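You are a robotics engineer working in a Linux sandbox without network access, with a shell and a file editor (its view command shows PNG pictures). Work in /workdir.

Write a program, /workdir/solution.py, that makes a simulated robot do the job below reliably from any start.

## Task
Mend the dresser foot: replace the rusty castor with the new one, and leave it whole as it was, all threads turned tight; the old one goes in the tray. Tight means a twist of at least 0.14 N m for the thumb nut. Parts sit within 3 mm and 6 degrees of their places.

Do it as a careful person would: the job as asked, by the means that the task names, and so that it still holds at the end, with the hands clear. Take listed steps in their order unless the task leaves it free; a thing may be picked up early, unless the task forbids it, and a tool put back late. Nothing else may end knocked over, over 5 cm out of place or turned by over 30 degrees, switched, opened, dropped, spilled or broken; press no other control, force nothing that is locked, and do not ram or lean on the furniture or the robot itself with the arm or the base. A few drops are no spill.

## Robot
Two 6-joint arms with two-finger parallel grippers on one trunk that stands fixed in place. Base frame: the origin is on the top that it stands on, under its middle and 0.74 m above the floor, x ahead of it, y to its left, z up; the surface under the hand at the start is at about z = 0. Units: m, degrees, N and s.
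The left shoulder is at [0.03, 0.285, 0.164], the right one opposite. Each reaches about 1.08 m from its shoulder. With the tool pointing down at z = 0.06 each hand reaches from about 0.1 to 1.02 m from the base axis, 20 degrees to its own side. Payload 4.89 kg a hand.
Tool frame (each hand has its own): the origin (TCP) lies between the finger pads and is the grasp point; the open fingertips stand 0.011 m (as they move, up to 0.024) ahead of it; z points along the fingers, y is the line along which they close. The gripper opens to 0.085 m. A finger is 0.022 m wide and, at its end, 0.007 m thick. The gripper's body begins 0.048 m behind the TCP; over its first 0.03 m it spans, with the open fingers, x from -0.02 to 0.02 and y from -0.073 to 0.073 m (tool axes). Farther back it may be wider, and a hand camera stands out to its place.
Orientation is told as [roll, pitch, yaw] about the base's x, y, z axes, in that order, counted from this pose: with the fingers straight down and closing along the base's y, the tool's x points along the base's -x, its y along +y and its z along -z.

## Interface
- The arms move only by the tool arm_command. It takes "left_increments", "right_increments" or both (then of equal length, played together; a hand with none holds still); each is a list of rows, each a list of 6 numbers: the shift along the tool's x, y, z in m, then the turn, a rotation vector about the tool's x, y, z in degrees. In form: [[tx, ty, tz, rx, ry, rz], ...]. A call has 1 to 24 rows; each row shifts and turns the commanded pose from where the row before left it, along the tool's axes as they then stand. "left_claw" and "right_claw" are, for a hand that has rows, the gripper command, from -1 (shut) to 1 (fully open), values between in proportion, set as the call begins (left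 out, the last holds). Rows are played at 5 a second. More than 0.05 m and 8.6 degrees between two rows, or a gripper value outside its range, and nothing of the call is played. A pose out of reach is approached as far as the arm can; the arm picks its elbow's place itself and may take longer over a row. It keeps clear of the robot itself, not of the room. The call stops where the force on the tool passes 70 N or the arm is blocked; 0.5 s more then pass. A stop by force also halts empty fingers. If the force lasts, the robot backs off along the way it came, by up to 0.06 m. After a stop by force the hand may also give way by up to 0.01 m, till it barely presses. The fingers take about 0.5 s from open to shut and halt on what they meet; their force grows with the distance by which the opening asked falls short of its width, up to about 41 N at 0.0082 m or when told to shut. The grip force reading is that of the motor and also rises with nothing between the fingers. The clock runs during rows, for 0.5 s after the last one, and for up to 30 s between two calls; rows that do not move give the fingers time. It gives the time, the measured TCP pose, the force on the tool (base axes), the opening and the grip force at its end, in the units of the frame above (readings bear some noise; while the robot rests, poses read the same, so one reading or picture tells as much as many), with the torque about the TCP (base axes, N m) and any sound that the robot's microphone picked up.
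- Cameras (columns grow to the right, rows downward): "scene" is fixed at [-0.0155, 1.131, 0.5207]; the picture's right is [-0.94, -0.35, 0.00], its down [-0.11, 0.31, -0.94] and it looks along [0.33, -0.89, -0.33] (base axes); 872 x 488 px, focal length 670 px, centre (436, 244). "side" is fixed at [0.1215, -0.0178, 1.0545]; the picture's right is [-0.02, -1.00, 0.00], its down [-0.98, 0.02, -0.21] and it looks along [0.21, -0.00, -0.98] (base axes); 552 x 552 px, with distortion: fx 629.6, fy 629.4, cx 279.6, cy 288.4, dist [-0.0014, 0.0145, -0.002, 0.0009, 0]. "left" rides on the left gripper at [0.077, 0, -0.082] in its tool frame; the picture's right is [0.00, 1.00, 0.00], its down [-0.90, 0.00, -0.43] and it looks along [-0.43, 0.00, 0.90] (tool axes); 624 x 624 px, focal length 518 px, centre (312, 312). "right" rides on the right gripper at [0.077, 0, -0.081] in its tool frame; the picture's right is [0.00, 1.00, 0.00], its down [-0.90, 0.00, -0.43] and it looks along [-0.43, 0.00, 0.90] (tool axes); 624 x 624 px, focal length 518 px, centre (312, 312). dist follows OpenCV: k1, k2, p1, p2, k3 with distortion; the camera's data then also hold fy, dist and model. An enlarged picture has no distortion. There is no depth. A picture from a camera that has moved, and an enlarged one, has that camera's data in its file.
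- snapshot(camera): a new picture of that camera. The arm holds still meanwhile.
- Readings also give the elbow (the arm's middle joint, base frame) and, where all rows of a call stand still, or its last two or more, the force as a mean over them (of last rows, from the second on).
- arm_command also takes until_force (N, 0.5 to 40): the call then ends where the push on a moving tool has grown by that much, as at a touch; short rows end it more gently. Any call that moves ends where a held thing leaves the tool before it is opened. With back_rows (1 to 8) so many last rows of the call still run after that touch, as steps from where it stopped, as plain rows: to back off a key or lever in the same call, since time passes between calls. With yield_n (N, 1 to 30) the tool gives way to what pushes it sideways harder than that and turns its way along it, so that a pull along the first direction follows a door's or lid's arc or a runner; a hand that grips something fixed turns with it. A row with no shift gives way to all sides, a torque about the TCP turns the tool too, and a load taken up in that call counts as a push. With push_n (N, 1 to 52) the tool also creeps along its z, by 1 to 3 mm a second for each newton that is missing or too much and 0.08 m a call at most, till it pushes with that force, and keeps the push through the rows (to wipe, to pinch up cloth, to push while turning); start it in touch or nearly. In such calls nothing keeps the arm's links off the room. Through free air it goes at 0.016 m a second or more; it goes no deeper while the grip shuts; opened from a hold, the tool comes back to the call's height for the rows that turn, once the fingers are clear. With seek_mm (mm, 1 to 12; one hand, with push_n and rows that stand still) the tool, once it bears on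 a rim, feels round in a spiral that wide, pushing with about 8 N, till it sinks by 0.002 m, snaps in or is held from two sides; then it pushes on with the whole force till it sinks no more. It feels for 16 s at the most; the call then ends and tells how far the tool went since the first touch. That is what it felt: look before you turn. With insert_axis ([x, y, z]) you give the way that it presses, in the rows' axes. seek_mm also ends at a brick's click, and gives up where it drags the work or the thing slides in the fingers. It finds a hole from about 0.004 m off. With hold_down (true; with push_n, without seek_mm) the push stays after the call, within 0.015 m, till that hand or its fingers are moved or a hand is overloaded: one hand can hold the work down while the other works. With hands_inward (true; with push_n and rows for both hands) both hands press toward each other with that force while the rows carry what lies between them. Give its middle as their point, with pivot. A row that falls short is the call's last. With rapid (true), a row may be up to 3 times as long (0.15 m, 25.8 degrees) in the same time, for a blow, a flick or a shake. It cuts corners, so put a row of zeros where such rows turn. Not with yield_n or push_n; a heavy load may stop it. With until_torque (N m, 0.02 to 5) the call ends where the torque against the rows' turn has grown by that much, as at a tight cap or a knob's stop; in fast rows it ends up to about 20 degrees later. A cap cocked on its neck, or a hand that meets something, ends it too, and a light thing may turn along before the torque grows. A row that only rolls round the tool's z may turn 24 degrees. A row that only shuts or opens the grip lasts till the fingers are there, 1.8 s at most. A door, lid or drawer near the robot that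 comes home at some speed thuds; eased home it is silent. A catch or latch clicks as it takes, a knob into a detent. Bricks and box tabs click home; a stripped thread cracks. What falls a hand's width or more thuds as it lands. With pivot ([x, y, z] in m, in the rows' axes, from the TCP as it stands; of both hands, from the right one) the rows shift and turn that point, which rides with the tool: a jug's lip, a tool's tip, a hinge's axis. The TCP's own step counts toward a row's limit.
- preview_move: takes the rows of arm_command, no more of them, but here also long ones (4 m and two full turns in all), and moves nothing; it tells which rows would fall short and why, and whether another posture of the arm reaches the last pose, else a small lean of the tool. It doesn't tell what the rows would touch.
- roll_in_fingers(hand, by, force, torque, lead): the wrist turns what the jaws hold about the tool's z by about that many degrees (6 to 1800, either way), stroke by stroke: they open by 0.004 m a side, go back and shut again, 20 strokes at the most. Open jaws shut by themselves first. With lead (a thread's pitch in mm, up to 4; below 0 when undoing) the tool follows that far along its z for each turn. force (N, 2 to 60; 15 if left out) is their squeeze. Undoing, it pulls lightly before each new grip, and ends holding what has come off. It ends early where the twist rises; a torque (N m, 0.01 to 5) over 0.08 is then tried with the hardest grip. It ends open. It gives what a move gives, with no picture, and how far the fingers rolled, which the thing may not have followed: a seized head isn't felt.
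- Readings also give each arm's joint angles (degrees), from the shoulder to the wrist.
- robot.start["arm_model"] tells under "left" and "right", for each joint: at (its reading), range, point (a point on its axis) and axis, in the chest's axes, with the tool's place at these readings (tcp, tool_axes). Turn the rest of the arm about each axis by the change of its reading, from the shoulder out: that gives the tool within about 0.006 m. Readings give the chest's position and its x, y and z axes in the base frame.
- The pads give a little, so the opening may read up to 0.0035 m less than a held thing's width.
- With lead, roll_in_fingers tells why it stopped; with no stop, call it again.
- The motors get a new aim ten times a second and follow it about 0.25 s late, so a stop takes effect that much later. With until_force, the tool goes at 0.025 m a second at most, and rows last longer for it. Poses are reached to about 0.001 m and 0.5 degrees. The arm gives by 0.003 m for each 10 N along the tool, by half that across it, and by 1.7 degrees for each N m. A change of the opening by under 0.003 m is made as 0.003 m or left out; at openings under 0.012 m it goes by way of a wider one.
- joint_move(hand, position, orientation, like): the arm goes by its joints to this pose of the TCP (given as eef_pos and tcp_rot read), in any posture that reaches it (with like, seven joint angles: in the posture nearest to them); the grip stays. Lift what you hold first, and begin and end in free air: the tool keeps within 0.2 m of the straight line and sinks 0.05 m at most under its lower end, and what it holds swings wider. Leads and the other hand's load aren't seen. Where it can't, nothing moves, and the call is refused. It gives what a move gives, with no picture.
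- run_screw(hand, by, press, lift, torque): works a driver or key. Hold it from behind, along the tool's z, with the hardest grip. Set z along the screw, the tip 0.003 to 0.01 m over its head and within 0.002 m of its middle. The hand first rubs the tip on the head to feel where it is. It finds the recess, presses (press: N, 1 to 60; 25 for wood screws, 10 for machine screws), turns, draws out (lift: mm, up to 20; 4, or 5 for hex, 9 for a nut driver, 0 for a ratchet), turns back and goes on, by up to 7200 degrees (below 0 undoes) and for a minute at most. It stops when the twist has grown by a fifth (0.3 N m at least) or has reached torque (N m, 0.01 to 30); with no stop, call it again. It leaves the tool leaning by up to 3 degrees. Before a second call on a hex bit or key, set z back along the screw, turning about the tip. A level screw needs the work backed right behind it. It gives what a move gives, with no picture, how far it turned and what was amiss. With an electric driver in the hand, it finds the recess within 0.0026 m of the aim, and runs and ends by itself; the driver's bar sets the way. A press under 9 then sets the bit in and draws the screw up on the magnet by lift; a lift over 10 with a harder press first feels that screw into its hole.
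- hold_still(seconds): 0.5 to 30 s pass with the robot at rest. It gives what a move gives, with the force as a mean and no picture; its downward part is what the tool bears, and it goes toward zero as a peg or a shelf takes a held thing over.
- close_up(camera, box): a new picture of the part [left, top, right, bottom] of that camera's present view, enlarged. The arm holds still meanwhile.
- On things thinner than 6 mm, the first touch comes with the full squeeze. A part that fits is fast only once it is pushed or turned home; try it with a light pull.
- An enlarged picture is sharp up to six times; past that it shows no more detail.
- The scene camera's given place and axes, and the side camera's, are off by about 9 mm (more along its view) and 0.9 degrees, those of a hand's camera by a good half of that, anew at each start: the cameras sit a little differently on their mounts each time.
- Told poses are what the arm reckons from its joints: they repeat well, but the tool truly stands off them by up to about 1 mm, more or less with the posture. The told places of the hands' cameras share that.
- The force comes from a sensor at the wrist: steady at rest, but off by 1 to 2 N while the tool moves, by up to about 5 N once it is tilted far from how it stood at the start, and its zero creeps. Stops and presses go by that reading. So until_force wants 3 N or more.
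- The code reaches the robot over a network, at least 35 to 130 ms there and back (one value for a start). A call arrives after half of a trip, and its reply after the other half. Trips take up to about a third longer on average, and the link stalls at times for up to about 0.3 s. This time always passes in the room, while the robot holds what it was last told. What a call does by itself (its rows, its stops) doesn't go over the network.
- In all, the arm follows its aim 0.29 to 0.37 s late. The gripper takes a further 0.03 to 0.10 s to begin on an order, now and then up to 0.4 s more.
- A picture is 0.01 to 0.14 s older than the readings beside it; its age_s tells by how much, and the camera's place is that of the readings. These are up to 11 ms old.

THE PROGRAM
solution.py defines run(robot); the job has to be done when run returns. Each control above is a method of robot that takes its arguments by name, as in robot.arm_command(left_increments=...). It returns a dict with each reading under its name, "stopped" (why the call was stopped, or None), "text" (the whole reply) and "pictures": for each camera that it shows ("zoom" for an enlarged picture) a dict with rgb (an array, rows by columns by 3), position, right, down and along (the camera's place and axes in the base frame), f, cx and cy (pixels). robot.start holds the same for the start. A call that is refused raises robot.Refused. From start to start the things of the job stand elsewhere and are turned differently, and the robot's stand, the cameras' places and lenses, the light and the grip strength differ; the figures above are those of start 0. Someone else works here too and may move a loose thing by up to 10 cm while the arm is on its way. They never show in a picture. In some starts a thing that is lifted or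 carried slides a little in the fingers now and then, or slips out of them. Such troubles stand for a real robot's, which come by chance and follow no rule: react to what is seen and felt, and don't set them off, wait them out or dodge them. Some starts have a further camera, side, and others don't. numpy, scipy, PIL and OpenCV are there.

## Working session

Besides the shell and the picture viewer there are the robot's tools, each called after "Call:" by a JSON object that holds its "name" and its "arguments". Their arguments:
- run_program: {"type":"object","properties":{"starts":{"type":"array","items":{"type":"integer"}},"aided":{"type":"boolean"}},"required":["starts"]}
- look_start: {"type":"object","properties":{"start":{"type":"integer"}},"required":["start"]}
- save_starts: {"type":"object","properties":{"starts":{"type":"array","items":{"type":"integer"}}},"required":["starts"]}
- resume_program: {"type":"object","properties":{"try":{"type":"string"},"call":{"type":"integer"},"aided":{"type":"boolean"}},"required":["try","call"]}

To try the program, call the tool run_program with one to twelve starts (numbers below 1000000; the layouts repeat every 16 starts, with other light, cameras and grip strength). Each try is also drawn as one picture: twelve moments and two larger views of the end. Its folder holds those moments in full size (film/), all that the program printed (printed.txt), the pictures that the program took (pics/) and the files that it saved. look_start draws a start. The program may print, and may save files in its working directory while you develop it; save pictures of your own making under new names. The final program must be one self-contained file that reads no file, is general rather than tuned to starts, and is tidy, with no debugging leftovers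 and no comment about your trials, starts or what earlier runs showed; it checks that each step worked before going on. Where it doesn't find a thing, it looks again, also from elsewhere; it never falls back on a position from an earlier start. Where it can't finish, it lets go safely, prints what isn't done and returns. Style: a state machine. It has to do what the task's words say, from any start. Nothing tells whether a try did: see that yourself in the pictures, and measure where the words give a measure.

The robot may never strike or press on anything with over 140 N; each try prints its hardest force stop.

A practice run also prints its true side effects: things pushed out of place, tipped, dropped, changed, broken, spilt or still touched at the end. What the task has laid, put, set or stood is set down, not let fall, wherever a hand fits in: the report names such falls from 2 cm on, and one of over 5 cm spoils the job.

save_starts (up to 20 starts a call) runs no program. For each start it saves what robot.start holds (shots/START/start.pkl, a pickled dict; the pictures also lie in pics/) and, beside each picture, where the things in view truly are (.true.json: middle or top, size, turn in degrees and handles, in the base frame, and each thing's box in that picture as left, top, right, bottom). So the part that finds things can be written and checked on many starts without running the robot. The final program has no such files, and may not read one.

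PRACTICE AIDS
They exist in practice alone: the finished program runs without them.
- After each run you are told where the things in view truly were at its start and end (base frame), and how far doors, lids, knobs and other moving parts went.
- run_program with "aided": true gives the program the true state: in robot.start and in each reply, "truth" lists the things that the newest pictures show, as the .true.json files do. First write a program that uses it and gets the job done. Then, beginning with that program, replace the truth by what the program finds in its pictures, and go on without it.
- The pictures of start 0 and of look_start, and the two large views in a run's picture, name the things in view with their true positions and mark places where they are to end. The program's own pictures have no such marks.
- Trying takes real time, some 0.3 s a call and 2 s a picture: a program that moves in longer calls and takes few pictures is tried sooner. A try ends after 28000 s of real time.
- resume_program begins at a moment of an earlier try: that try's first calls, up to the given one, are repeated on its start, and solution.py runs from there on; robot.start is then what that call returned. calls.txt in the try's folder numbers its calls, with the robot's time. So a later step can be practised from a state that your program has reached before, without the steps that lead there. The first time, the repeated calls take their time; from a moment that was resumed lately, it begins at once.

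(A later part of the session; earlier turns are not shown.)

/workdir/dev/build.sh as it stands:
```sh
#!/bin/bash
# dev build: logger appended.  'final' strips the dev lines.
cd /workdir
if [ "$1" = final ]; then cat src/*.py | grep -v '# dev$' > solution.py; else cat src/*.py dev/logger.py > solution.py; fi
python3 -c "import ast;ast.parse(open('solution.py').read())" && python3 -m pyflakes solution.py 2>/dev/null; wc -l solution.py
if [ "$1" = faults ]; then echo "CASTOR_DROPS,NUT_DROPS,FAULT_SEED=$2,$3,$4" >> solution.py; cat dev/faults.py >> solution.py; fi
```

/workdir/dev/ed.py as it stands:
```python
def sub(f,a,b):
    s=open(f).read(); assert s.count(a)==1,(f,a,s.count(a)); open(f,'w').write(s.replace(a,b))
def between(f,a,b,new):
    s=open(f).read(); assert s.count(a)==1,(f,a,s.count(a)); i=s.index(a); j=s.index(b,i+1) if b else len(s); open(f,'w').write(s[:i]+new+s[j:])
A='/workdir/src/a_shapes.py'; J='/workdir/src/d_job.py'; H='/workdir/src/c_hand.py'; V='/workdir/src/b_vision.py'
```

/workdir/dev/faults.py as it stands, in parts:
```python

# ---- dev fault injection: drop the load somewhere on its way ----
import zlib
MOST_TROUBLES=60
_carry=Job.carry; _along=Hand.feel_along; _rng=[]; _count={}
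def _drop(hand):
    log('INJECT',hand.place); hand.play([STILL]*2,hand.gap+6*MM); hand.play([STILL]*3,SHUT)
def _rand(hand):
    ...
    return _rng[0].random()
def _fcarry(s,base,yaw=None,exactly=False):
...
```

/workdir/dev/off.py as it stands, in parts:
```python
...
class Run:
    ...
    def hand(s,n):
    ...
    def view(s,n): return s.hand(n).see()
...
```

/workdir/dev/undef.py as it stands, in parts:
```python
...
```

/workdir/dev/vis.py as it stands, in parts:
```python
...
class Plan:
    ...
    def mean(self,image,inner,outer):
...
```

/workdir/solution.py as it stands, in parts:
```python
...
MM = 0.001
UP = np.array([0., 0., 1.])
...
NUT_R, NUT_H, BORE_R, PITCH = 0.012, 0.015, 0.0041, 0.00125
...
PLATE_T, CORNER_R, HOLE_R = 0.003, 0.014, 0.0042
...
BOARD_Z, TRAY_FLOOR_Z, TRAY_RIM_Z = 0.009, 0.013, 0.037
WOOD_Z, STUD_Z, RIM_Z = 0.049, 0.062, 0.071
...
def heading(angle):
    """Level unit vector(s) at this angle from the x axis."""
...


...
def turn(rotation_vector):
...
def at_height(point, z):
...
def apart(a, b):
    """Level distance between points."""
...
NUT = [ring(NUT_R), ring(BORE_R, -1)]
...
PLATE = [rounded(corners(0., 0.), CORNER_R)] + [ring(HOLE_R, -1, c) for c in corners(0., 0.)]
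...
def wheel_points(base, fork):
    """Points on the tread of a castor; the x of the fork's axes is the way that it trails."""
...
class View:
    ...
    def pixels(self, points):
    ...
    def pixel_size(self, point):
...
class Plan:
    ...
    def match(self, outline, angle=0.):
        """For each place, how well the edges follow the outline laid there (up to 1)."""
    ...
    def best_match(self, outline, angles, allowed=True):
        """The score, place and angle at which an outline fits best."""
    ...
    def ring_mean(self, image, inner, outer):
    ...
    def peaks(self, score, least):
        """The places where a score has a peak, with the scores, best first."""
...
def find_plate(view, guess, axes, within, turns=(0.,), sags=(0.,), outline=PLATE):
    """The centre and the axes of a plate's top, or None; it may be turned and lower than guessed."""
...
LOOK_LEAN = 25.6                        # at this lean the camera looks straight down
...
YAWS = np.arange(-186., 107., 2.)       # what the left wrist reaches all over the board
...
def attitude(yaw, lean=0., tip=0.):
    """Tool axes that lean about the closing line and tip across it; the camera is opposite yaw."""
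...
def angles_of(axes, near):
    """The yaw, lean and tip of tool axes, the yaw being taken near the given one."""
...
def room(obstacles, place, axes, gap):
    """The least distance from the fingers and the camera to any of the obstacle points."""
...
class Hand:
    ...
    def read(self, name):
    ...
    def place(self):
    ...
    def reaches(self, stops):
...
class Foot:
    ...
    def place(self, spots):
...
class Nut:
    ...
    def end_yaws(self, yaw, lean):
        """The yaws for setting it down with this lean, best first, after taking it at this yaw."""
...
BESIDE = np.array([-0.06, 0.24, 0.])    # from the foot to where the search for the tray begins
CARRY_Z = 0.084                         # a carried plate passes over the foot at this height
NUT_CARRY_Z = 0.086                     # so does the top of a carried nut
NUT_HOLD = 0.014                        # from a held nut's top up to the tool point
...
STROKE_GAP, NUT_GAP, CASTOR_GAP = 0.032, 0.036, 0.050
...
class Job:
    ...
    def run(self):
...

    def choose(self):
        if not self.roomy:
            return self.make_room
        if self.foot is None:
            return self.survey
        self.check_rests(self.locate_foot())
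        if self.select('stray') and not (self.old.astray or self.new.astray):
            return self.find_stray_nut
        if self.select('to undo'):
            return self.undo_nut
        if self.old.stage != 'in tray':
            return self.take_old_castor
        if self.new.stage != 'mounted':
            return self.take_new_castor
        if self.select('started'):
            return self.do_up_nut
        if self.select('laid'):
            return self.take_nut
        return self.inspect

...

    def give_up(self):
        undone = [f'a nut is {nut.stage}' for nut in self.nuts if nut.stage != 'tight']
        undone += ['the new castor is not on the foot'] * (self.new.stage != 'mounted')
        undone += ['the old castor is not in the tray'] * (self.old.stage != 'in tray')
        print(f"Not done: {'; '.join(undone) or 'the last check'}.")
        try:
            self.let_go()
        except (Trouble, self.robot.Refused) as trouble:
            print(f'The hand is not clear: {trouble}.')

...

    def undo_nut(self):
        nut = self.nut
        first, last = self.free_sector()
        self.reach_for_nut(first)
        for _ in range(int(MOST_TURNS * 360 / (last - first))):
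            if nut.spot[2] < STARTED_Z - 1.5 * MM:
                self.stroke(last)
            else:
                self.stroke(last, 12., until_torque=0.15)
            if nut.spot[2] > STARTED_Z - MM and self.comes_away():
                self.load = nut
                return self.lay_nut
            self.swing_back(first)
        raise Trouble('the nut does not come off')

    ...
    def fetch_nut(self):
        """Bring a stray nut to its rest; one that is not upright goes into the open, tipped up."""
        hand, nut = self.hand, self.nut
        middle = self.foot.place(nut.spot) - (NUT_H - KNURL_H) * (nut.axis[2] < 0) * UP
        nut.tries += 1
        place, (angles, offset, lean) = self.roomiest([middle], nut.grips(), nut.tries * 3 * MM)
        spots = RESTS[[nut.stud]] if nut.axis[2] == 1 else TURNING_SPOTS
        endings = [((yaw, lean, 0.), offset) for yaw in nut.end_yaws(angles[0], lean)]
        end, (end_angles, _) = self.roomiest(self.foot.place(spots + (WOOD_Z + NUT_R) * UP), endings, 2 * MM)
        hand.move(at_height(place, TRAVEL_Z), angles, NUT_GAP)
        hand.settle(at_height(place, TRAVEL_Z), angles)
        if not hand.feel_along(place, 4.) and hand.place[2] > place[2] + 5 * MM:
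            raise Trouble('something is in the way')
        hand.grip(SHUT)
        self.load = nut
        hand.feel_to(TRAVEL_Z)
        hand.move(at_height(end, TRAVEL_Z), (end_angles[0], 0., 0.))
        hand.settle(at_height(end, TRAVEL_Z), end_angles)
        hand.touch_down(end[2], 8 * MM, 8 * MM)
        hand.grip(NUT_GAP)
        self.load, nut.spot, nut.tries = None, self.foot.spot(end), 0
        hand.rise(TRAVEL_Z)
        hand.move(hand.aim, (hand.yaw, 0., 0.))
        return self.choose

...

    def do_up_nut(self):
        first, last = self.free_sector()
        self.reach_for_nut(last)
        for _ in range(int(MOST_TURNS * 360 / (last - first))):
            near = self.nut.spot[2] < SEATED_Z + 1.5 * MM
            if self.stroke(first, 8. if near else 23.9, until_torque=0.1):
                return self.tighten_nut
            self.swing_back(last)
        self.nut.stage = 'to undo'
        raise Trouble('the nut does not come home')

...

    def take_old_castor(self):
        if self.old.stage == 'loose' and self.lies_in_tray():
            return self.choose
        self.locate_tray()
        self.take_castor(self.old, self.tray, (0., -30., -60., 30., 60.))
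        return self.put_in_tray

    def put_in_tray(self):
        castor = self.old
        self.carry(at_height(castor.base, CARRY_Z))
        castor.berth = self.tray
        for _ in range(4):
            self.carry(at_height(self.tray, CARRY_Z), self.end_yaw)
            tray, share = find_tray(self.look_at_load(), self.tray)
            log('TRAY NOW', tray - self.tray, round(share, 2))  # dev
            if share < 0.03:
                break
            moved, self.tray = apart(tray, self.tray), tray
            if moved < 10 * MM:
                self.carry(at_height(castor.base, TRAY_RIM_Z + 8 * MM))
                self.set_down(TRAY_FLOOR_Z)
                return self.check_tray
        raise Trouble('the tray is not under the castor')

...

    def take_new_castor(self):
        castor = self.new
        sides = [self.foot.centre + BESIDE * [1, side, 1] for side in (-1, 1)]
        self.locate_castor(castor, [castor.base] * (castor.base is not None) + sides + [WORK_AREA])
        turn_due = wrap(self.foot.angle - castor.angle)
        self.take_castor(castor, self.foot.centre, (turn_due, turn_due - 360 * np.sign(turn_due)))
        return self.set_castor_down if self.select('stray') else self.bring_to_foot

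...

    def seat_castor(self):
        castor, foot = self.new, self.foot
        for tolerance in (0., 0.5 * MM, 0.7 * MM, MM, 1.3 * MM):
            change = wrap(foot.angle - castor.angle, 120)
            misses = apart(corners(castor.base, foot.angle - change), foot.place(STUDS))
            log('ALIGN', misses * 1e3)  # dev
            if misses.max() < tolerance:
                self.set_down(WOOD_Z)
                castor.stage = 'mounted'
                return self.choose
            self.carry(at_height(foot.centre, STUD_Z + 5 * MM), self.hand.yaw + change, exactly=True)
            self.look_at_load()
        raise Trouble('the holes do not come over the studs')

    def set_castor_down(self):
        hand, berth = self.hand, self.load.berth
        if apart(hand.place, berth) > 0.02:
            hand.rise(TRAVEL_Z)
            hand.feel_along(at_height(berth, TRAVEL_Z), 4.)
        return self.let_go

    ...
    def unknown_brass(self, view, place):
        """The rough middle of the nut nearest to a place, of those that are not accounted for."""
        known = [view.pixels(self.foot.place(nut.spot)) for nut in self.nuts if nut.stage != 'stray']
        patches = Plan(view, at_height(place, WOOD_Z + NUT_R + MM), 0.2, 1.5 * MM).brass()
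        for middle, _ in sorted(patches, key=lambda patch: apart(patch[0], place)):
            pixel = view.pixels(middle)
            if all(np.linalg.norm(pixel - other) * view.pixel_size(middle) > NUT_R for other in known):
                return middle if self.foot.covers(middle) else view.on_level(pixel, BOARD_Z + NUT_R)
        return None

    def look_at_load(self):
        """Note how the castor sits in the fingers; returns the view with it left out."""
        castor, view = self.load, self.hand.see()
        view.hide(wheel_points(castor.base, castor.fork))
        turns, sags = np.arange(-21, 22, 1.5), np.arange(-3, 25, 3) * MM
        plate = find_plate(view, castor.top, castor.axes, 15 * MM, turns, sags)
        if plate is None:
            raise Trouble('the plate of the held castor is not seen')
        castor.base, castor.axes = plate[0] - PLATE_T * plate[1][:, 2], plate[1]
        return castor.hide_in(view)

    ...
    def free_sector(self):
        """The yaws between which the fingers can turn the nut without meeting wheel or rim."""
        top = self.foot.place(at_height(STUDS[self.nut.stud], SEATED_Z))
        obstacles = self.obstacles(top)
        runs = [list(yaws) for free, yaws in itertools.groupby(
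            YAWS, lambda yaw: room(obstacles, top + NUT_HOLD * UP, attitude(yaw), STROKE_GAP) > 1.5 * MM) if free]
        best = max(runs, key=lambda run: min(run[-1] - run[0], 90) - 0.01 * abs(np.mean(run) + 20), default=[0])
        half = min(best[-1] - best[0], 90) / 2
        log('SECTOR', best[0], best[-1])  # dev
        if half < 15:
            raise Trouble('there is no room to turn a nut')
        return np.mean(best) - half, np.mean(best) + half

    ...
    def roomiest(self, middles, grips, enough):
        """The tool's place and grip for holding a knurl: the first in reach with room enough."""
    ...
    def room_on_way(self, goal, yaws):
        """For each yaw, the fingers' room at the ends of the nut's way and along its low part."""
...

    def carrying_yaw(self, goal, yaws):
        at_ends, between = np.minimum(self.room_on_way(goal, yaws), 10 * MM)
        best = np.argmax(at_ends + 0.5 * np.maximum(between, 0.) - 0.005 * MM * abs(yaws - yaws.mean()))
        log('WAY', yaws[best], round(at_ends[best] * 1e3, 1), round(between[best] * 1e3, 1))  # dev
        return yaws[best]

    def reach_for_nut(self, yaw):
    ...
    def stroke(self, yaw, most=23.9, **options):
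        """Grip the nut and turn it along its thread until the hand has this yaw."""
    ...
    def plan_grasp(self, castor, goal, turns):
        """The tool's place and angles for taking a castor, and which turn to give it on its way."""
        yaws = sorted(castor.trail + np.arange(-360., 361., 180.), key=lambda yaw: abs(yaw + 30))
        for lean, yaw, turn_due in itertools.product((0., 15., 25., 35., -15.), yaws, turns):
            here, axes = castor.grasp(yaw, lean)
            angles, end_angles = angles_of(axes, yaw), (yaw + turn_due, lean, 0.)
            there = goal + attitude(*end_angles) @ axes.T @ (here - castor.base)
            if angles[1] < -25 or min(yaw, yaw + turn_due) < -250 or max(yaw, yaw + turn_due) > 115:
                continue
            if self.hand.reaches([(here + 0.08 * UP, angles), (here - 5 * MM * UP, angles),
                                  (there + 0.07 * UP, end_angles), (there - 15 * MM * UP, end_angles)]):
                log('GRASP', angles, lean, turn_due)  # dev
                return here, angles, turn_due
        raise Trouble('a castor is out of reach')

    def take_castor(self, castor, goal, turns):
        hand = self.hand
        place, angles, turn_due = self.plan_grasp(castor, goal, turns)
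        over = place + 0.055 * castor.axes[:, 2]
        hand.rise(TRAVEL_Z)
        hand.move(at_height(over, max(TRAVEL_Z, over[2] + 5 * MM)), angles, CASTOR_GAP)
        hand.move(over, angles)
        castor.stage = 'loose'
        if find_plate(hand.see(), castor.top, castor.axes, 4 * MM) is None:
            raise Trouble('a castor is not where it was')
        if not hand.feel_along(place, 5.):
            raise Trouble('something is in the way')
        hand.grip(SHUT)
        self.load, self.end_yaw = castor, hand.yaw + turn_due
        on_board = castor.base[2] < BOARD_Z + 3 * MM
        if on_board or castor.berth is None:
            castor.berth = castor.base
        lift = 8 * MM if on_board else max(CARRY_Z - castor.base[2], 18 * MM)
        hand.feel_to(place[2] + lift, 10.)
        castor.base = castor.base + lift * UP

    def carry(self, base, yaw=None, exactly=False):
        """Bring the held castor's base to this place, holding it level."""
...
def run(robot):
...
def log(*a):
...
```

```bash
cd /workdir; python3 - <<'E'
exec(open('/workdir/dev/ed.py').read())
sub(J,"np.arange(-3, 25, 3) * MM","np.arange(0, 25, 3) * MM")
E
dev/build.sh final; awk 'length>100{print FNR": "$0}' solution.py
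```

```text
1430 solution.py
239:         return self.peaks(self.ring_mean(yellow, 0, 9 * MM) - self.ring_mean(yellow, 17 * MM, 22 * MM), 0.17)
272: def fit_outline(views, outline, centre, axes=np.eye(3), shift=(3, 3, 0), twist=(0, 0, 0), reach=1.5):
364:     """The centre and the axes of a plate's top, or None; it may be turned and lower than guessed."""
367:     matches = (plan.best_match(outline, turns, apart(plan.points, guess) < within) for plan in plans)
434:         scores.append(cv2.filter2D(votes, -1, square / square.sum(), borderType=cv2.BORDER_CONSTANT))
779:         return self.stage == 'loose' and self.berth is not None and apart(self.base, self.berth) > 0.03
785:         return np.vstack([wheel_points(self.base, self.fork), self.base + [*head, *tops] @ self.fork.T])
914:         for look in ((0.28, 0, LOOK_LEAN), (0.21, 90, 0), (0.19, 10, 0), (0.21, -70, 0), (0.19, -150, 0)):
994:         end, (end_angles, _) = self.roomiest(self.foot.place(spots + (WOOD_Z + NUT_R) * UP), endings, 2 * MM)
1122:             self.carry(at_height(foot.centre, CARRY_Z) + aside * heading(self.end_yaw), self.end_yaw)
1144:             self.carry(at_height(foot.centre, STUD_Z + 5 * MM), self.hand.yaw + change, exactly=True)
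1173:         castor = next((castor for castor in (self.old, self.new) if castor.stage == 'mounted'), None)
1185:             plate = find_plate(view, centre + PLATE_T * UP, turn(foot.angle * UP), 4 * MM, outline=PLATE[:1])
1234:         if share > 0.3 and apart(tray, castor.base) < 0.05 and castor.base[2] < TRAY_FLOOR_Z + 5 * MM:
1240:         known = [view.pixels(self.foot.place(nut.spot)) for nut in self.nuts if nut.stage != 'stray']
1244:             if all(np.linalg.norm(pixel - other) * view.pixel_size(middle) > NUT_R for other in known):
1265:         points += [self.foot.place(nut.spot) + NUT[0][0] for nut in self.nuts if nut is not self.nut]
1275:             YAWS, lambda yaw: room(obstacles, top + NUT_HOLD * UP, attitude(yaw), STROKE_GAP) > 1.5 * MM) if free]
1276:         best = max(runs, key=lambda run: min(run[-1] - run[0], 90) - 0.01 * abs(np.mean(run) + 20), default=[0])
1291:             rooms = [room(obstacles, place + above * UP, axes, NUT_GAP) for above in (0., 0.015, 0.03)]
1307:         return np.array([[min(room(obstacles, top + NUT_HOLD * UP, attitude(yaw), NUT_GAP) for top in tops)
1312:         best = np.argmax(at_ends + 0.5 * np.maximum(between, 0.) - 0.005 * MM * abs(yaws - yaws.mean()))
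1382:                                   (there + 0.07 * UP, end_angles), (there - 15 * MM * UP, end_angles)]):
1414:         place, angles = base + change @ (hand.place - castor.base), angles_of(change @ hand.axes, yaw)
```

```bash
cd /workdir; rm -rf /tmp/src_025; cp -r src /tmp/src_025; python3 - <<'E'
exec(open('/workdir/dev/ed.py').read())
sub(V,"""        return self.peaks(self.ring_mean(yellow, 0, 9 * MM) - self.ring_mean(yellow, 17 * MM, 22 * MM), 0.17)
""","""        contrast = self.ring_mean(yellow, 0, 9 * MM) - self.ring_mean(yellow, 17 * MM, 22 * MM)
        return self.peaks(contrast, 0.17)
""")
sub(V,"def fit_outline(views, outline, centre, axes=np.eye(3), shift=(3, 3, 0), twist=(0, 0, 0), reach=1.5):",
"def fit_outline(views, outline, centre, axes=np.eye(3),\n                shift=(3, 3, 0), twist=(0, 0, 0), reach=1.5):")
sub(V,'''    """The centre and the axes of a plate's top, or None; it may be turned and lower than guessed."""''','''    """The centre and the axes of a plate's top, or None. It may lie turned or lower than guessed."""'''.replace("It may lie turned or lower than guessed","It may be turned or have sunk"))
sub(V,"""    matches = (plan.best_match(outline, turns, apart(plan.points, guess) < within) for plan in plans)
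    score, centre, angle = max(matches, key=lambda match: match[0])
""","""    fits = (plan.best_match(outline, turns, apart(plan.points, guess) < within) for plan in plans)
    score, centre, angle = max(fits, key=lambda fit: fit[0])
""")
sub(V,"""        scores.append(cv2.filter2D(votes, -1, square / square.sum(), borderType=cv2.BORDER_CONSTANT))
""","""        kernel = square / square.sum()
        scores.append(cv2.filter2D(votes, -1, kernel, borderType=cv2.BORDER_CONSTANT))
""")
sub(J,"""        return self.stage == 'loose' and self.berth is not None and apart(self.base, self.berth) > 0.03
""","""        handled = self.stage == 'loose' and self.berth is not None
        return handled and apart(self.base, self.berth) > 0.03
""")
sub(J,"""        return np.vstack([wheel_points(self.base, self.fork), self.base + [*head, *tops] @ self.fork.T])
""","""        steel = self.base + [*head, *tops] @ self.fork.T
        return np.vstack([wheel_points(self.base, self.fork), steel])
""")
sub(J,"""        for look in ((0.28, 0, LOOK_LEAN), (0.21, 90, 0), (0.19, 10, 0), (0.21, -70, 0), (0.19, -150, 0)):
""","""        for look in SURVEY_LOOKS:
""")
sub(J,"""CARRY_Z = 0.084 ""","""SURVEY_LOOKS = (0.28, 0, LOOK_LEAN), (0.21, 90, 0), (0.19, 10, 0), (0.21, -70, 0), (0.19, -150, 0)
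CARRY_Z = 0.084 """)
sub(J,"""        endings = [((yaw, lean, 0.), offset) for yaw in nut.end_yaws(angles[0], lean)]
        end, (end_angles, _) = self.roomiest(self.foot.place(spots + (WOOD_Z + NUT_R) * UP), endings, 2 * MM)
""","""        goals = self.foot.place(spots + (WOOD_Z + NUT_R) * UP)
        endings = [((yaw, lean, 0.), offset) for yaw in nut.end_yaws(angles[0], lean)]
        end, (end_angles, _) = self.roomiest(goals, endings, 2 * MM)
""")
sub(J,"""            self.carry(at_height(foot.centre, CARRY_Z) + aside * heading(self.end_yaw), self.end_yaw)
""","""            over = at_height(foot.centre, CARRY_Z)
            self.carry(over + aside * heading(self.end_yaw), self.end_yaw)
""")
sub(J,"""            self.carry(at_height(foot.centre, STUD_Z + 5 * MM), self.hand.yaw + change, exactly=True)
""","""            over = at_height(foot.centre, STUD_Z + 5 * MM)
            self.carry(over, self.hand.yaw + change, exactly=True)
""")
sub(J,"""        castor = next((castor for castor in (self.old, self.new) if castor.stage == 'mounted'), None)
""","""        castor = next((each for each in (self.old, self.new) if each.stage == 'mounted'), None)
""")
sub(J,"""            plate = find_plate(view, centre + PLATE_T * UP, turn(foot.angle * UP), 4 * MM, outline=PLATE[:1])
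""","""            plate = find_plate(view, centre + PLATE_T * UP, turn(foot.angle * UP), 4 * MM,
                               outline=PLATE[:1])
""")
sub(J,"""        if share > 0.3 and apart(tray, castor.base) < 0.05 and castor.base[2] < TRAY_FLOOR_Z + 5 * MM:
""","""        low = castor.base[2] < TRAY_FLOOR_Z + 5 * MM
        if low and share > 0.3 and apart(tray, castor.base) < 0.05:
""")
sub(J,"""        known = [view.pixels(self.foot.place(nut.spot)) for nut in self.nuts if nut.stage != 'stray']
""","""        known = [self.foot.place(nut.spot) for nut in self.nuts if nut.stage != 'stray']
""")
sub(J,"""            pixel = view.pixels(middle)
            if all(np.linalg.norm(pixel - other) * view.pixel_size(middle) > NUT_R for other in known):
""","""            pixel, radius = view.pixels(middle), NUT_R / view.pixel_size(middle)
            if all(np.linalg.norm(pixel - view.pixels(other)) > radius for other in known):
""")
sub(J,"""        points += [self.foot.place(nut.spot) + NUT[0][0] for nut in self.nuts if nut is not self.nut]
""","""        points += [self.foot.place(nut.spot) + NUT[0][0]
                   for nut in self.nuts if nut is not self.nut]
""")
between(J,"""        runs = [list(yaws) for free, yaws in itertools.groupby(""","""        log('SECTOR'""","""
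        def free(yaw):
            return room(obstacles, top + NUT_HOLD * UP, attitude(yaw), STROKE_GAP) > 1.5 * MM

        def width(run):
            return min(run[-1] - run[0], 90)

        runs = [list(yaws) for is_free, yaws in itertools.groupby(YAWS, free) if is_free]
        best = max(runs, key=lambda run: width(run) - 0.01 * abs(np.mean(run) + 20), default=[0])
        half = width(best) / 2
""")
sub(J,"""            rooms = [room(obstacles, place + above * UP, axes, NUT_GAP) for above in (0., 0.015, 0.03)]
""","""            rooms = [room(obstacles, place + z * UP, axes, NUT_GAP) for z in (0., 0.015, 0.03)]
""")
sub(J,"""        return np.array([[min(room(obstacles, top + NUT_HOLD * UP, attitude(yaw), NUT_GAP) for top in tops)
                          for yaw in yaws] for tops in (ends, low)])
""","""        return np.array([[min(room(obstacles, top + NUT_HOLD * UP, attitude(yaw), NUT_GAP)
                              for top in tops) for yaw in yaws] for tops in (ends, low)])
""")
sub(J,"""    def carrying_yaw(self, goal, yaws):
        at_ends, between = np.minimum(self.room_on_way(goal, yaws), 10 * MM)
        best = np.argmax(at_ends + 0.5 * np.maximum(between, 0.) - 0.005 * MM * abs(yaws - yaws.mean()))
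""","""    def carrying_yaw(self, goal, yaws):
        \"\"\"The yaw that leaves the fingers most room while they bring the nut to the goal.\"\"\"
        at_ends, between = np.minimum(self.room_on_way(goal, yaws), 10 * MM)
        off_middle = abs(yaws - yaws.mean())
        best = np.argmax(at_ends + 0.5 * np.maximum(between, 0.) - 0.005 * MM * off_middle)
""")
sub(J,"""            if self.hand.reaches([(here + 0.08 * UP, angles), (here - 5 * MM * UP, angles),
                                  (there + 0.07 * UP, end_angles), (there - 15 * MM * UP, end_angles)]):
""","""            stops = [(here + 0.08 * UP, angles), (here - 5 * MM * UP, angles),
                     (there + 0.07 * UP, end_angles), (there - 15 * MM * UP, end_angles)]
            if self.hand.reaches(stops):
""")
sub(J,"""        place, angles = base + change @ (hand.place - castor.base), angles_of(change @ hand.axes, yaw)
""","""        place = base + change @ (hand.place - castor.base)
        angles = angles_of(change @ hand.axes, yaw)
""")
# docstrings for the states that have none
sub(J,"""    def choose(self):
""","""    def choose(self):
        \"\"\"Look at the foot again, and pick the next step from what is still to do.\"\"\"
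""")
sub(J,"""    def undo_nut(self):
""","""    def undo_nut(self):
        \"\"\"Turn a nut off its stud, stroke by stroke.\"\"\"
""")
sub(J,"""    def do_up_nut(self):
""","""    def do_up_nut(self):
        \"\"\"Run a nut down its thread until the twist rises.\"\"\"
""")
sub(J,"""    def take_old_castor(self):
""","""    def take_old_castor(self):
        \"\"\"Find the tray, and lift the old castor off the studs or from where it has fallen.\"\"\"
""")
sub(J,"""    def put_in_tray(self):
""","""    def put_in_tray(self):
        \"\"\"Carry the old castor over the tray, see that the tray is there, and set it down.\"\"\"
""")
sub(J,"""    def take_new_castor(self):
""","""    def take_new_castor(self):
        \"\"\"Find the new castor and lift it so that it can be turned to sit as the old one did.\"\"\"
""")
sub(J,"""    def seat_castor(self):
""","""    def seat_castor(self):
        \"\"\"Correct the castor's pose until its holes are seen over the studs, then lower it.\"\"\"
""")
sub(J,"""    def set_castor_down(self):
""","""    def set_castor_down(self):
        \"\"\"Take the held castor to its berth, to be let go there.\"\"\"
""")
sub(J,"""    def take_castor(self, castor, goal, turns):
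""","""    def take_castor(self, castor, goal, turns):
        \"\"\"Grip a castor by the cheeks of its fork and lift it clear.\"\"\"
""")
sub(J,"""    def give_up(self):
""","""    def give_up(self):
        \"\"\"Tell what is not done, and let go safely.\"\"\"
""")
E
dev/build.sh final; awk 'length>100{print FNR": "$0}' solution.py; python3 dev/undef.py solution.py; grep -n "log(\|# dev\|trial\|start [0-9]\|run [0-9]" solution.py; sed -n 690,720p solution.py; sed -n 795,850p solution.py
```

```text
1462 solution.py
unused spokes wheel_points
unused marks score
unused tops misses
unused side see
undefined self top
unused view nuts_home
unused offset fetch_nut
unused ends obstacles
unused obstacles roomiest
unused yaws room_on_way
unused tops room_on_way
unused globals {'run', 'HOLE_R'}
unused methods []
167:            self.blurred[blur] = np.log(cv2.GaussianBlur(rgb, (0, 0), blur) + 8)
# ------------------------------------------------------------------ things

STUDS = corners(0., 0.)
RESTS = np.array([[0.068, -0.050, 0.], [0.030, 0.058, 0.], [0.020, -0.063, 0.]])
TURNING_SPOTS = np.array([RESTS[2], [-0.048, -0.072, 0.]])
TURNING_YAW, TURNING_LEAN = -120., 62.  # how the hand stands when it has tipped a fallen nut up


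@dataclass
class Foot:
    """Its own frame lies on the table under the castor, with x towards the first stud."""
    centre: np.ndarray
    angle: float

    def place(self, spots):
        return at_height(self.centre, 0.) + spots @ turn(self.angle * UP).T

    def spot(self, places):
        return (places - at_height(self.centre, 0.)) @ turn(self.angle * UP)

    def covers(self, place):
        ahead, left, _ = self.spot(place)
        return -WOOD_BEHIND < ahead < WOOD_AHEAD and abs(left) < WOOD_SIDE

    def edges(self):
        """Points on the edges of the wood and of the rim along its far and left sides."""
        wood = WOOD[0][0][::3]
        rim = wood[(wood[:, 0] > WOOD_AHEAD) | (wood[:, 1] > WOOD_SIDE)] + RIM_Z * UP
        return self.place(np.vstack([wood + WOOD_Z * UP, rim, rim + [RIM_W, RIM_W, 0.]]))


        return view

    def grasp(self, yaw, lean):
        """The tool's place and axes for holding it by the cheeks of its fork."""
        axes = self.fork @ attitude(yaw - self.trail, lean)
        return self.base + self.fork @ [6 * MM, 0., AXLE_H + 2 * MM] - 5 * MM * axes[:, 2], axes


# --------------------------------------------------------------------- job

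WORK_AREA = np.array([0.35, 0., BOARD_Z])
BESIDE = np.array([-0.06, 0.24, 0.])    # from the foot to where the search for the tray begins
SURVEY_LOOKS = (0.28, 0, LOOK_LEAN), (0.21, 90, 0), (0.19, 10, 0), (0.21, -70, 0), (0.19, -150, 0)
CARRY_Z = 0.084                         # a carried plate passes over the foot at this height
NUT_CARRY_Z = 0.086                     # so does the top of a carried nut
NUT_HOLD = 0.014                        # from a held nut's top up to the tool point
HOVER = 0.026                           # from there up to where the hand looks at the nut
STROKE_GAP, NUT_GAP, CASTOR_GAP = 0.032, 0.036, 0.050
TIGHT = 0.23                            # N m, well over the 0.14 that is asked for
MOST_TURNS, MOST_STEPS, MOST_REPEATS = 10, 160, 5


class Job:
    """The state machine. A state does one step, checks it and returns the next state."""

    def __init__(self, robot):
        self.robot, self.hand = robot, Hand(robot, 'left', robot.start)
        self.foot = self.tray = None
        self.nuts = [Nut(k, at_height(STUDS[k], SEATED_Z)) for k in (1, 0, 2)]
        self.old, self.new = Castor('mounted'), Castor('loose')
        self.nut = None                 # the nut being worked on
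        self.load = None                # the loose thing in the fingers
        self.end_yaw = 0.               # the hand's yaw at the end of a castor's way
        self.roomy = False

    def run(self):
        state, troubles = self.choose, Counter()
        for _ in range(MOST_STEPS):
            try:
                state = state()
            except (Trouble, self.robot.Refused) as trouble:
                print(f'Trouble in {state.__name__}: {trouble}.')
                troubles[str(trouble)] += 1
                if troubles[str(trouble)] > MOST_REPEATS:
                    break
                recovering = state in (self.lay_nut, self.fetch_nut, self.set_castor_down)
                state = self.let_go if recovering else self.recover
            if state is None:
                return
        self.give_up()

    # ---- states that steer

    def choose(self):
        """Look at the foot again, and pick the next step from what is still to do."""
        if not self.roomy:
```

```bash
cd /workdir; cp solution.py /tmp/final_026.py; dev/build.sh; echo "SEED,N_DROPS=1,5" >> solution.py; cat dev/nutdrop.py >> solution.py
```

```text
1516 solution.py
```

Call:
{"name": "run_program", "arguments": {"starts": [1,2,7,12,13,14], "aided": true}}

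```text
start 1: the program ran to its end; ended at 1010 s after 623 calls; force stops 0; side effects: none; picture: runs/026_start1/film.png
truly, at the start (base frame, m): dresser foot middle [0.355, -0.047, 0.04], turned -83.0 degrees; new castor middle [0.266, -0.349, 0.014], turned 94.0 degrees; thumb nut middle [0.388, -0.052, 0.06], turned -83.0 degrees; thumb nut middle [0.299, -0.014, 0.06], turned -83.0 degrees; thumb nut middle [0.311, -0.11, 0.06], turned -83.0 degrees; rusty castor middle [0.347, -0.057, 0.054], turned -83.0 degrees; scrap tray top [0.259, 0.209, 0.013], turned -86.0 degrees; dresser foot leaflet middle [0.656, -0.059, 0.133], turned -87.0 degrees; rusty castor wheel middle [0.323, -0.06, 0.09], turned to -0.0 degrees (shut 0.0, open 360.0); rusty castor fork middle [0.332, -0.059, 0.067], turned to 0.0 degrees (shut 0.0, open 360.0); new castor wheel middle [0.29, -0.347, 0.05], turned to -0.0 degrees (shut 0.0, open 360.0); new castor fork middle [0.281, -0.348, 0.027], turned to -0.0 degrees (shut 0.0, open 360.0); castor work board middle [0.332, -0.031, 0.005], turned -86.0 degrees; tray middle [0.259, 0.209, 0.023], turned -86.0 degrees
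truly, at the end (base frame, m): dresser foot middle [0.355, -0.047, 0.04], turned -83.0 degrees; new castor middle [0.266, -0.349, 0.014], turned 94.0 degrees; thumb nut middle [0.407, -0.098, 0.057], turned 36.0 degrees; thumb nut middle [0.354, 0.003, 0.057], turned -48.0 degrees; thumb nut middle [0.36, -0.118, 0.057], turned 18.0 degrees; rusty castor middle [0.346, -0.057, 0.054], turned -82.0 degrees; scrap tray top [0.26, 0.209, 0.013], turned -86.0 degrees; rusty castor wheel middle [0.322, -0.06, 0.09], turned to -0.4 degrees (shut 0.0, open 360.0); rusty castor fork middle [0.331, -0.059, 0.067], turned to 0.5 degrees (shut 0.0, open 360.0); castor work board middle [0.332, -0.031, 0.005], turned -86.0 degrees; dresser foot leaflet middle [0.656, -0.059, 0.133], turned -87.0 degrees; new castor wheel middle [0.29, -0.347, 0.05], turned to -0.0 degrees (shut 0.0, open 360.0); tray middle [0.26, 0.209, 0.023], turned -86.0 degrees; new castor fork middle [0.281, -0.348, 0.027], turned to -0.0 degrees (shut 0.0, open 360.0)
truly, parts that move: rusty castor wheel turns from 0 (shut) to 360 (open) degrees: -0 at the start, -0.4 to -0 on the way, -0.4 at the end; rusty castor fork turns from 0 (shut) to 360 (open) degrees: 0 at the start, 0 to 0.5 on the way, 0.5 at the end; new castor wheel turns from 0 (shut) to 360 (open) degrees: -0 at the start, -0 to -0 on the way, -0 at the end; new castor fork turns from 0 (shut) to 360 (open) degrees: -0 at the start, -0 to -0 on the way, -0 at the end

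start 2: the program ran to its end; ended at 1366 s after 882 calls; force stops 0; side effects: none; picture: runs/026_start2/film.png
truly, at the start (base frame, m): dresser foot middle [0.341, -0.002, 0.04], turned -88.0 degrees; new castor middle [0.196, -0.285, 0.014], turned 107.0 degrees; thumb nut middle [0.373, -0.009, 0.06], turned -88.0 degrees; thumb nut middle [0.288, 0.036, 0.06], turned -88.0 degrees; thumb nut middle [0.291, -0.061, 0.06], turned -88.0 degrees; rusty castor middle [0.331, -0.011, 0.054], turned -88.0 degrees; scrap tray top [0.286, 0.234, 0.013], turned -91.0 degrees; dresser foot leaflet middle [0.628, 0.033, 0.133], turned -90.0 degrees; rusty castor wheel middle [0.307, -0.012, 0.09], turned to -0.0 degrees (shut 0.0, open 360.0); rusty castor fork middle [0.316, -0.012, 0.067], turned to 0.0 degrees (shut 0.0, open 360.0); new castor wheel middle [0.219, -0.278, 0.05], turned to -0.0 degrees (shut 0.0, open 360.0); castor work board middle [0.339, -0.012, 0.005], turned -91.0 degrees; new castor fork middle [0.21, -0.281, 0.027], turned to 0.0 degrees (shut 0.0, open 360.0); tray middle [0.286, 0.234, 0.023], turned -91.0 degrees
truly, at the end (base frame, m): dresser foot middle [0.34, -0.001, 0.04], turned -88.0 degrees; new castor middle [0.196, -0.286, 0.014], turned 107.0 degrees; thumb nut middle [0.386, -0.059, 0.057], turned -146.0 degrees; thumb nut middle [0.344, 0.049, 0.057], turned 158.0 degrees; thumb nut middle [0.339, -0.073, 0.057], turned -77.0 degrees; rusty castor middle [0.33, -0.01, 0.054], turned -88.0 degrees; scrap tray top [0.287, 0.234, 0.013], turned -91.0 degrees; rusty castor wheel middle [0.306, -0.011, 0.09], turned to -0.2 degrees (shut 0.0, open 360.0); rusty castor fork middle [0.315, -0.011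, 0.067], turned to -0.0 degrees (shut 0.0, open 360.0); castor work board middle [0.339, -0.012, 0.005], turned -91.0 degrees; dresser foot leaflet middle [0.628, 0.033, 0.133], turned -90.0 degrees; tray middle [0.287, 0.234, 0.023], turned -91.0 degrees; new castor wheel middle [0.219, -0.279, 0.05], turned to -0.0 degrees (shut 0.0, open 360.0); new castor fork middle [0.21, -0.281, 0.027], turned to 0.0 degrees (shut 0.0, open 360.0)
truly, parts that move: rusty castor wheel turns from 0 (shut) to 360 (open) degrees: -0 at the start, -0.3 to -0 on the way, -0.2 at the end; rusty castor fork turns from 0 (shut) to 360 (open) degrees: 0 at the start, -0.2 to 0 on the way, -0 at the end; new castor wheel turns from 0 (shut) to 360 (open) degrees: -0 at the start, -0 to -0 on the way, -0 at the end; new castor fork turns from 0 (shut) to 360 (open) degrees: 0 at the start, 0 to 0 on the way, 0 at the end
Trouble in fetch_nut: something is in the way.
Trouble in fetch_nut: something is in the way.

start 7: the program ran to its end; ended at 967 s after 572 calls; force stops 0; side effects: none; picture: runs/026_start7/film.png
truly, at the start (base frame, m): dresser foot middle [0.339, 0.004, 0.04], turned -83.0 degrees; new castor middle [0.19, -0.235, 0.014], turned 106.0 degrees; thumb nut middle [0.372, -0.001, 0.06], turned -83.0 degrees; thumb nut middle [0.283, 0.037, 0.06], turned -83.0 degrees; thumb nut middle [0.294, -0.059, 0.06], turned -83.0 degrees; rusty castor middle [0.33, -0.006, 0.054], turned -83.0 degrees; scrap tray top [0.275, 0.243, 0.013], turned -90.0 degrees; dresser foot leaflet middle [0.619, -0.033, 0.133], turned -90.0 degrees; rusty castor wheel middle [0.306, -0.009, 0.09], turned to -0.0 degrees (shut 0.0, open 360.0); rusty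 castor fork middle [0.315, -0.008, 0.067], turned to 0.0 degrees (shut 0.0, open 360.0); tray middle [0.275, 0.243, 0.023], turned -90.0 degrees; castor work board middle [0.332, -0.002, 0.005], turned -90.0 degrees; new castor wheel middle [0.213, -0.229, 0.05], turned to -0.0 degrees (shut 0.0, open 360.0); new castor fork middle [0.204, -0.231, 0.027], turned to -0.0 degrees (shut 0.0, open 360.0)
truly, at the end (base frame, m): dresser foot middle [0.337, 0.003, 0.04], turned -84.0 degrees; new castor middle [0.19, -0.236, 0.014], turned 106.0 degrees; thumb nut middle [0.386, -0.053, 0.057], turned -141.0 degrees; thumb nut middle [0.338, 0.051, 0.057], turned -27.0 degrees; thumb nut middle [0.34, -0.069, 0.057], turned 83.0 degrees; rusty castor middle [0.328, -0.007, 0.054], turned -84.0 degrees; scrap tray top [0.275, 0.243, 0.013], turned -90.0 degrees; rusty castor wheel middle [0.304, -0.01, 0.09], turned to -0.0 degrees (shut 0.0, open 360.0); rusty castor fork middle [0.313, -0.009, 0.067], turned to -0.0 degrees (shut 0.0, open 360.0); castor work board middle [0.332, -0.002, 0.005], turned -90.0 degrees; dresser foot leaflet middle [0.619, -0.033, 0.133], turned -90.0 degrees; new castor wheel middle [0.213, -0.229, 0.05], turned to -0.0 degrees (shut 0.0, open 360.0); new castor fork middle [0.204, -0.232, 0.027], turned to -0.0 degrees (shut 0.0, open 360.0); tray middle [0.275, 0.243, 0.023], turned -90.0 degrees
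truly, parts that move: rusty castor wheel turns from 0 (shut) to 360 (open) degrees: -0 at the start, -0 to -0 on the way, -0 at the end; rusty castor fork turns from 0 (shut) to 360 (open) degrees: 0 at the start, 0 to 0 on the way, -0 at the end; new castor wheel turns from 0 (shut) to 360 (open) degrees: -0 at the start, -0 to -0 on the way, -0 at the end; new castor fork turns from 0 (shut) to 360 (open) degrees: -0 at the start, -0 to -0 on the way, -0 at the end

start 12: the program ran to its end; ended at 1270 s after 756 calls; force stops 0; side effects: none; picture: runs/026_start12/film.png
truly, at the start (base frame, m): dresser foot middle [0.377, -0.005, 0.04], turned -88.0 degrees; new castor middle [0.225, -0.303, 0.014], turned 124.0 degrees; thumb nut middle [0.409, -0.013, 0.06], turned -88.0 degrees; thumb nut middle [0.323, 0.032, 0.06], turned -88.0 degrees; thumb nut middle [0.327, -0.065, 0.06], turned -88.0 degrees; rusty castor middle [0.367, -0.015, 0.054], turned -88.0 degrees; scrap tray top [0.302, 0.242, 0.013], turned -94.0 degrees; new castor wheel middle [0.245, -0.29, 0.05], turned to -0.0 degrees (shut 0.0, open 360.0); new castor fork middle [0.238, -0.295, 0.027], turned to -0.0 degrees (shut 0.0, open 360.0); dresser foot leaflet middle [0.652, -0.038, 0.133], turned -90.0 degrees; rusty castor wheel middle [0.343, -0.016, 0.09], turned to -0.0 degrees (shut 0.0, open 360.0); rusty castor fork middle [0.352, -0.015, 0.067], turned to 0.0 degrees (shut 0.0, open 360.0); castor work board middle [0.339, -0.006, 0.005], turned -94.0 degrees
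truly, at the end (base frame, m): dresser foot middle [0.375, -0.004, 0.04], turned -88.0 degrees; new castor middle [0.225, -0.303, 0.014], turned 124.0 degrees; thumb nut middle [0.42, -0.062, 0.057], turned -148.0 degrees; thumb nut middle [0.381, 0.044, 0.057], turned -53.0 degrees; thumb nut middle [0.373, -0.076, 0.057], turned -139.0 degrees; rusty castor middle [0.365, -0.014, 0.054], turned -88.0 degrees; scrap tray top [0.302, 0.242, 0.013], turned -94.0 degrees; rusty castor wheel middle [0.341, -0.014, 0.09], turned to 0.0 degrees (shut 0.0, open 360.0); rusty castor fork middle [0.35, -0.014, 0.067], turned to -0.0 degrees (shut 0.0, open 360.0); castor work board middle [0.339, -0.006, 0.005], turned -94.0 degrees; dresser foot leaflet middle [0.652, -0.038, 0.133], turned -90.0 degrees; tray middle [0.302, 0.242, 0.023], turned -94.0 degrees; new castor wheel middle [0.245, -0.29, 0.05], turned to -0.0 degrees (shut 0.0, open 360.0); new castor fork middle [0.238, -0.295, 0.027], turned to 0.0 degrees (shut 0.0, open 360.0)
truly, parts that move: new castor wheel turns from 0 (shut) to 360 (open) degrees: -0 at the start, -0 to -0 on the way, -0 at the end; new castor fork turns from 0 (shut) to 360 (open) degrees: -0 at the start, -0 to -0 on the way, 0 at the end; rusty castor wheel turns from 0 (shut) to 360 (open) degrees: -0 at the start, -0 to -0 on the way, 0 at the end; rusty castor fork turns from 0 (shut) to 360 (open) degrees: 0 at the start, 0 to 0 on the way, -0 at the end
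Trouble in lay_nut: there is nothing between the fingers.
Trouble in fetch_nut: something is in the way.

start 13: the program ran to its end; ended at 1051 s after 663 calls; force stops 0; side effects: none; picture: runs/026_start13/film.png
truly, at the start (base frame, m): dresser foot middle [0.395, 0.033, 0.04], turned -96.0 degrees; new castor middle [0.208, -0.185, 0.014], turned 70.0 degrees; thumb nut middle [0.426, 0.021, 0.06], turned -96.0 degrees; thumb nut middle [0.347, 0.078, 0.06], turned -96.0 degrees; thumb nut middle [0.337, -0.019, 0.06], turned -96.0 degrees; rusty castor middle [0.384, 0.026, 0.054], turned -96.0 degrees; scrap tray top [0.309, 0.285, 0.013], turned -91.0 degrees; dresser foot leaflet middle [0.655, 0.044, 0.133], turned -90.0 degrees; rusty castor wheel middle [0.36, 0.028, 0.09], turned to -0.0 degrees (shut 0.0, open 360.0); rusty castor fork middle [0.369, 0.027, 0.067], turned to 0.0 degrees (shut 0.0, open 360.0); new castor wheel middle [0.23, -0.193, 0.05], turned to -0.0 degrees (shut 0.0, open 360.0); castor work board middle [0.359, 0.039, 0.005], turned -91.0 degrees; new castor fork middle [0.222, -0.19, 0.027], turned to -0.0 degrees (shut 0.0, open 360.0); tray middle [0.309, 0.285, 0.023], turned -91.0 degrees
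truly, at the end (base frame, m): dresser foot middle [0.394, 0.035, 0.04], turned -96.0 degrees; new castor middle [0.208, -0.185, 0.014], turned 70.0 degrees; thumb nut middle [0.431, -0.028, 0.057], turned -179.0 degrees; thumb nut middle [0.404, 0.083, 0.057], turned -173.0 degrees; thumb nut middle [0.382, -0.037, 0.057], turned -52.0 degrees; rusty castor middle [0.383, 0.027, 0.054], turned -96.0 degrees; scrap tray top [0.309, 0.285, 0.013], turned -91.0 degrees; rusty castor wheel middle [0.359, 0.029, 0.09], turned to 0.0 degrees (shut 0.0, open 360.0); rusty castor fork middle [0.368, 0.028, 0.067], turned to -0.0 degrees (shut 0.0, open 360.0); castor work board middle [0.359, 0.039, 0.005], turned -91.0 degrees; dresser foot leaflet middle [0.655, 0.044, 0.133], turned -90.0 degrees; new castor wheel middle [0.231, -0.193, 0.05], turned to -0.0 degrees (shut 0.0, open 360.0); tray middle [0.309, 0.285, 0.023], turned -91.0 degrees; new castor fork middle [0.222, -0.19, 0.027], turned to -0.0 degrees (shut 0.0, open 360.0)
truly, parts that move: rusty castor wheel turns from 0 (shut) to 360 (open) degrees: -0 at the start, -0 to -0 on the way, 0 at the end; rusty castor fork turns from 0 (shut) to 360 (open) degrees: 0 at the start, 0 to 0 on the way, -0 at the end; new castor wheel turns from 0 (shut) to 360 (open) degrees: -0 at the start, -0 to -0 on the way, -0 at the end; new castor fork turns from 0 (shut) to 360 (open) degrees: -0 at the start, -0 to -0 on the way, -0 at the end

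start 14: the program ran to its end; ended at 984 s after 631 calls; force stops 0; side effects: none; picture: runs/026_start14/film.png
truly, at the start (base frame, m): dresser foot middle [0.348, -0.023, 0.04], turned -87.0 degrees; new castor middle [0.283, -0.208, 0.014], turned -92.0 degrees; thumb nut middle [0.381, -0.031, 0.06], turned -87.0 degrees; thumb nut middle [0.294, 0.014, 0.06], turned -87.0 degrees; thumb nut middle [0.299, -0.083, 0.06], turned -87.0 degrees; rusty castor middle [0.339, -0.033, 0.054], turned -87.0 degrees; scrap tray top [0.295, 0.232, 0.013], turned -89.0 degrees; rusty castor wheel middle [0.315, -0.034, 0.09], turned to -0.0 degrees (shut 0.0, open 360.0); dresser foot leaflet middle [0.652, -0.034, 0.133], turned -91.0 degrees; new castor wheel middle [0.259, -0.207, 0.05], turned to -0.0 degrees (shut 0.0, open 360.0); new castor fork middle [0.268, -0.207, 0.027], turned to 0.0 degrees (shut 0.0, open 360.0); rusty castor fork middle [0.324, -0.033, 0.067], turned to 0.0 degrees (shut 0.0, open 360.0); castor work board middle [0.355, -0.011, 0.005], turned -89.0 degrees; tray middle [0.295, 0.232, 0.023], turned -89.0 degrees
truly, at the end (base frame, m): dresser foot middle [0.348, -0.022, 0.04], turned -87.0 degrees; new castor middle [0.283, -0.208, 0.014], turned -92.0 degrees; thumb nut middle [0.394, -0.079, 0.057], turned 148.0 degrees; thumb nut middle [0.351, 0.027, 0.057], turned 142.0 degrees; thumb nut middle [0.347, -0.093, 0.057], turned 37.0 degrees; rusty castor middle [0.338, -0.032, 0.054], turned -87.0 degrees; scrap tray top [0.295, 0.232, 0.013], turned -89.0 degrees; rusty castor wheel middle [0.314, -0.033, 0.09], turned to -0.0 degrees (shut 0.0, open 360.0); rusty castor fork middle [0.323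, -0.033, 0.067], turned to 0.0 degrees (shut 0.0, open 360.0); castor work board middle [0.355, -0.012, 0.005], turned -89.0 degrees; new castor wheel middle [0.259, -0.207, 0.05], turned to 0.0 degrees (shut 0.0, open 360.0); new castor fork middle [0.269, -0.208, 0.027], turned to -0.0 degrees (shut 0.0, open 360.0); dresser foot leaflet middle [0.652, -0.034, 0.133], turned -91.0 degrees; tray middle [0.295, 0.232, 0.023], turned -89.0 degrees
truly, parts that move: rusty castor wheel turns from 0 (shut) to 360 (open) degrees: -0 at the start, -0 to -0 on the way, -0 at the end; new castor wheel turns from 0 (shut) to 360 (open) degrees: -0 at the start, -0 to -0 on the way, 0 at the end; new castor fork turns from 0 (shut) to 360 (open) degrees: 0 at the start, 0 to 0 on the way, -0 at the end; rusty castor fork turns from 0 (shut) to 360 (open) degrees: 0 at the start, 0 to 0 on the way, 0 at the end
```

```bash
cd /workdir; dev/build.sh final; cmp solution.py /tmp/final_026.py; rm -rf /tmp/src_027; cp -r src /tmp/src_027; tail -5 solution.py
```

```text
1462 solution.py
        self.load, castor.base = None, at_height(castor.base, z)


def run(robot):
    Job(robot).run()
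```

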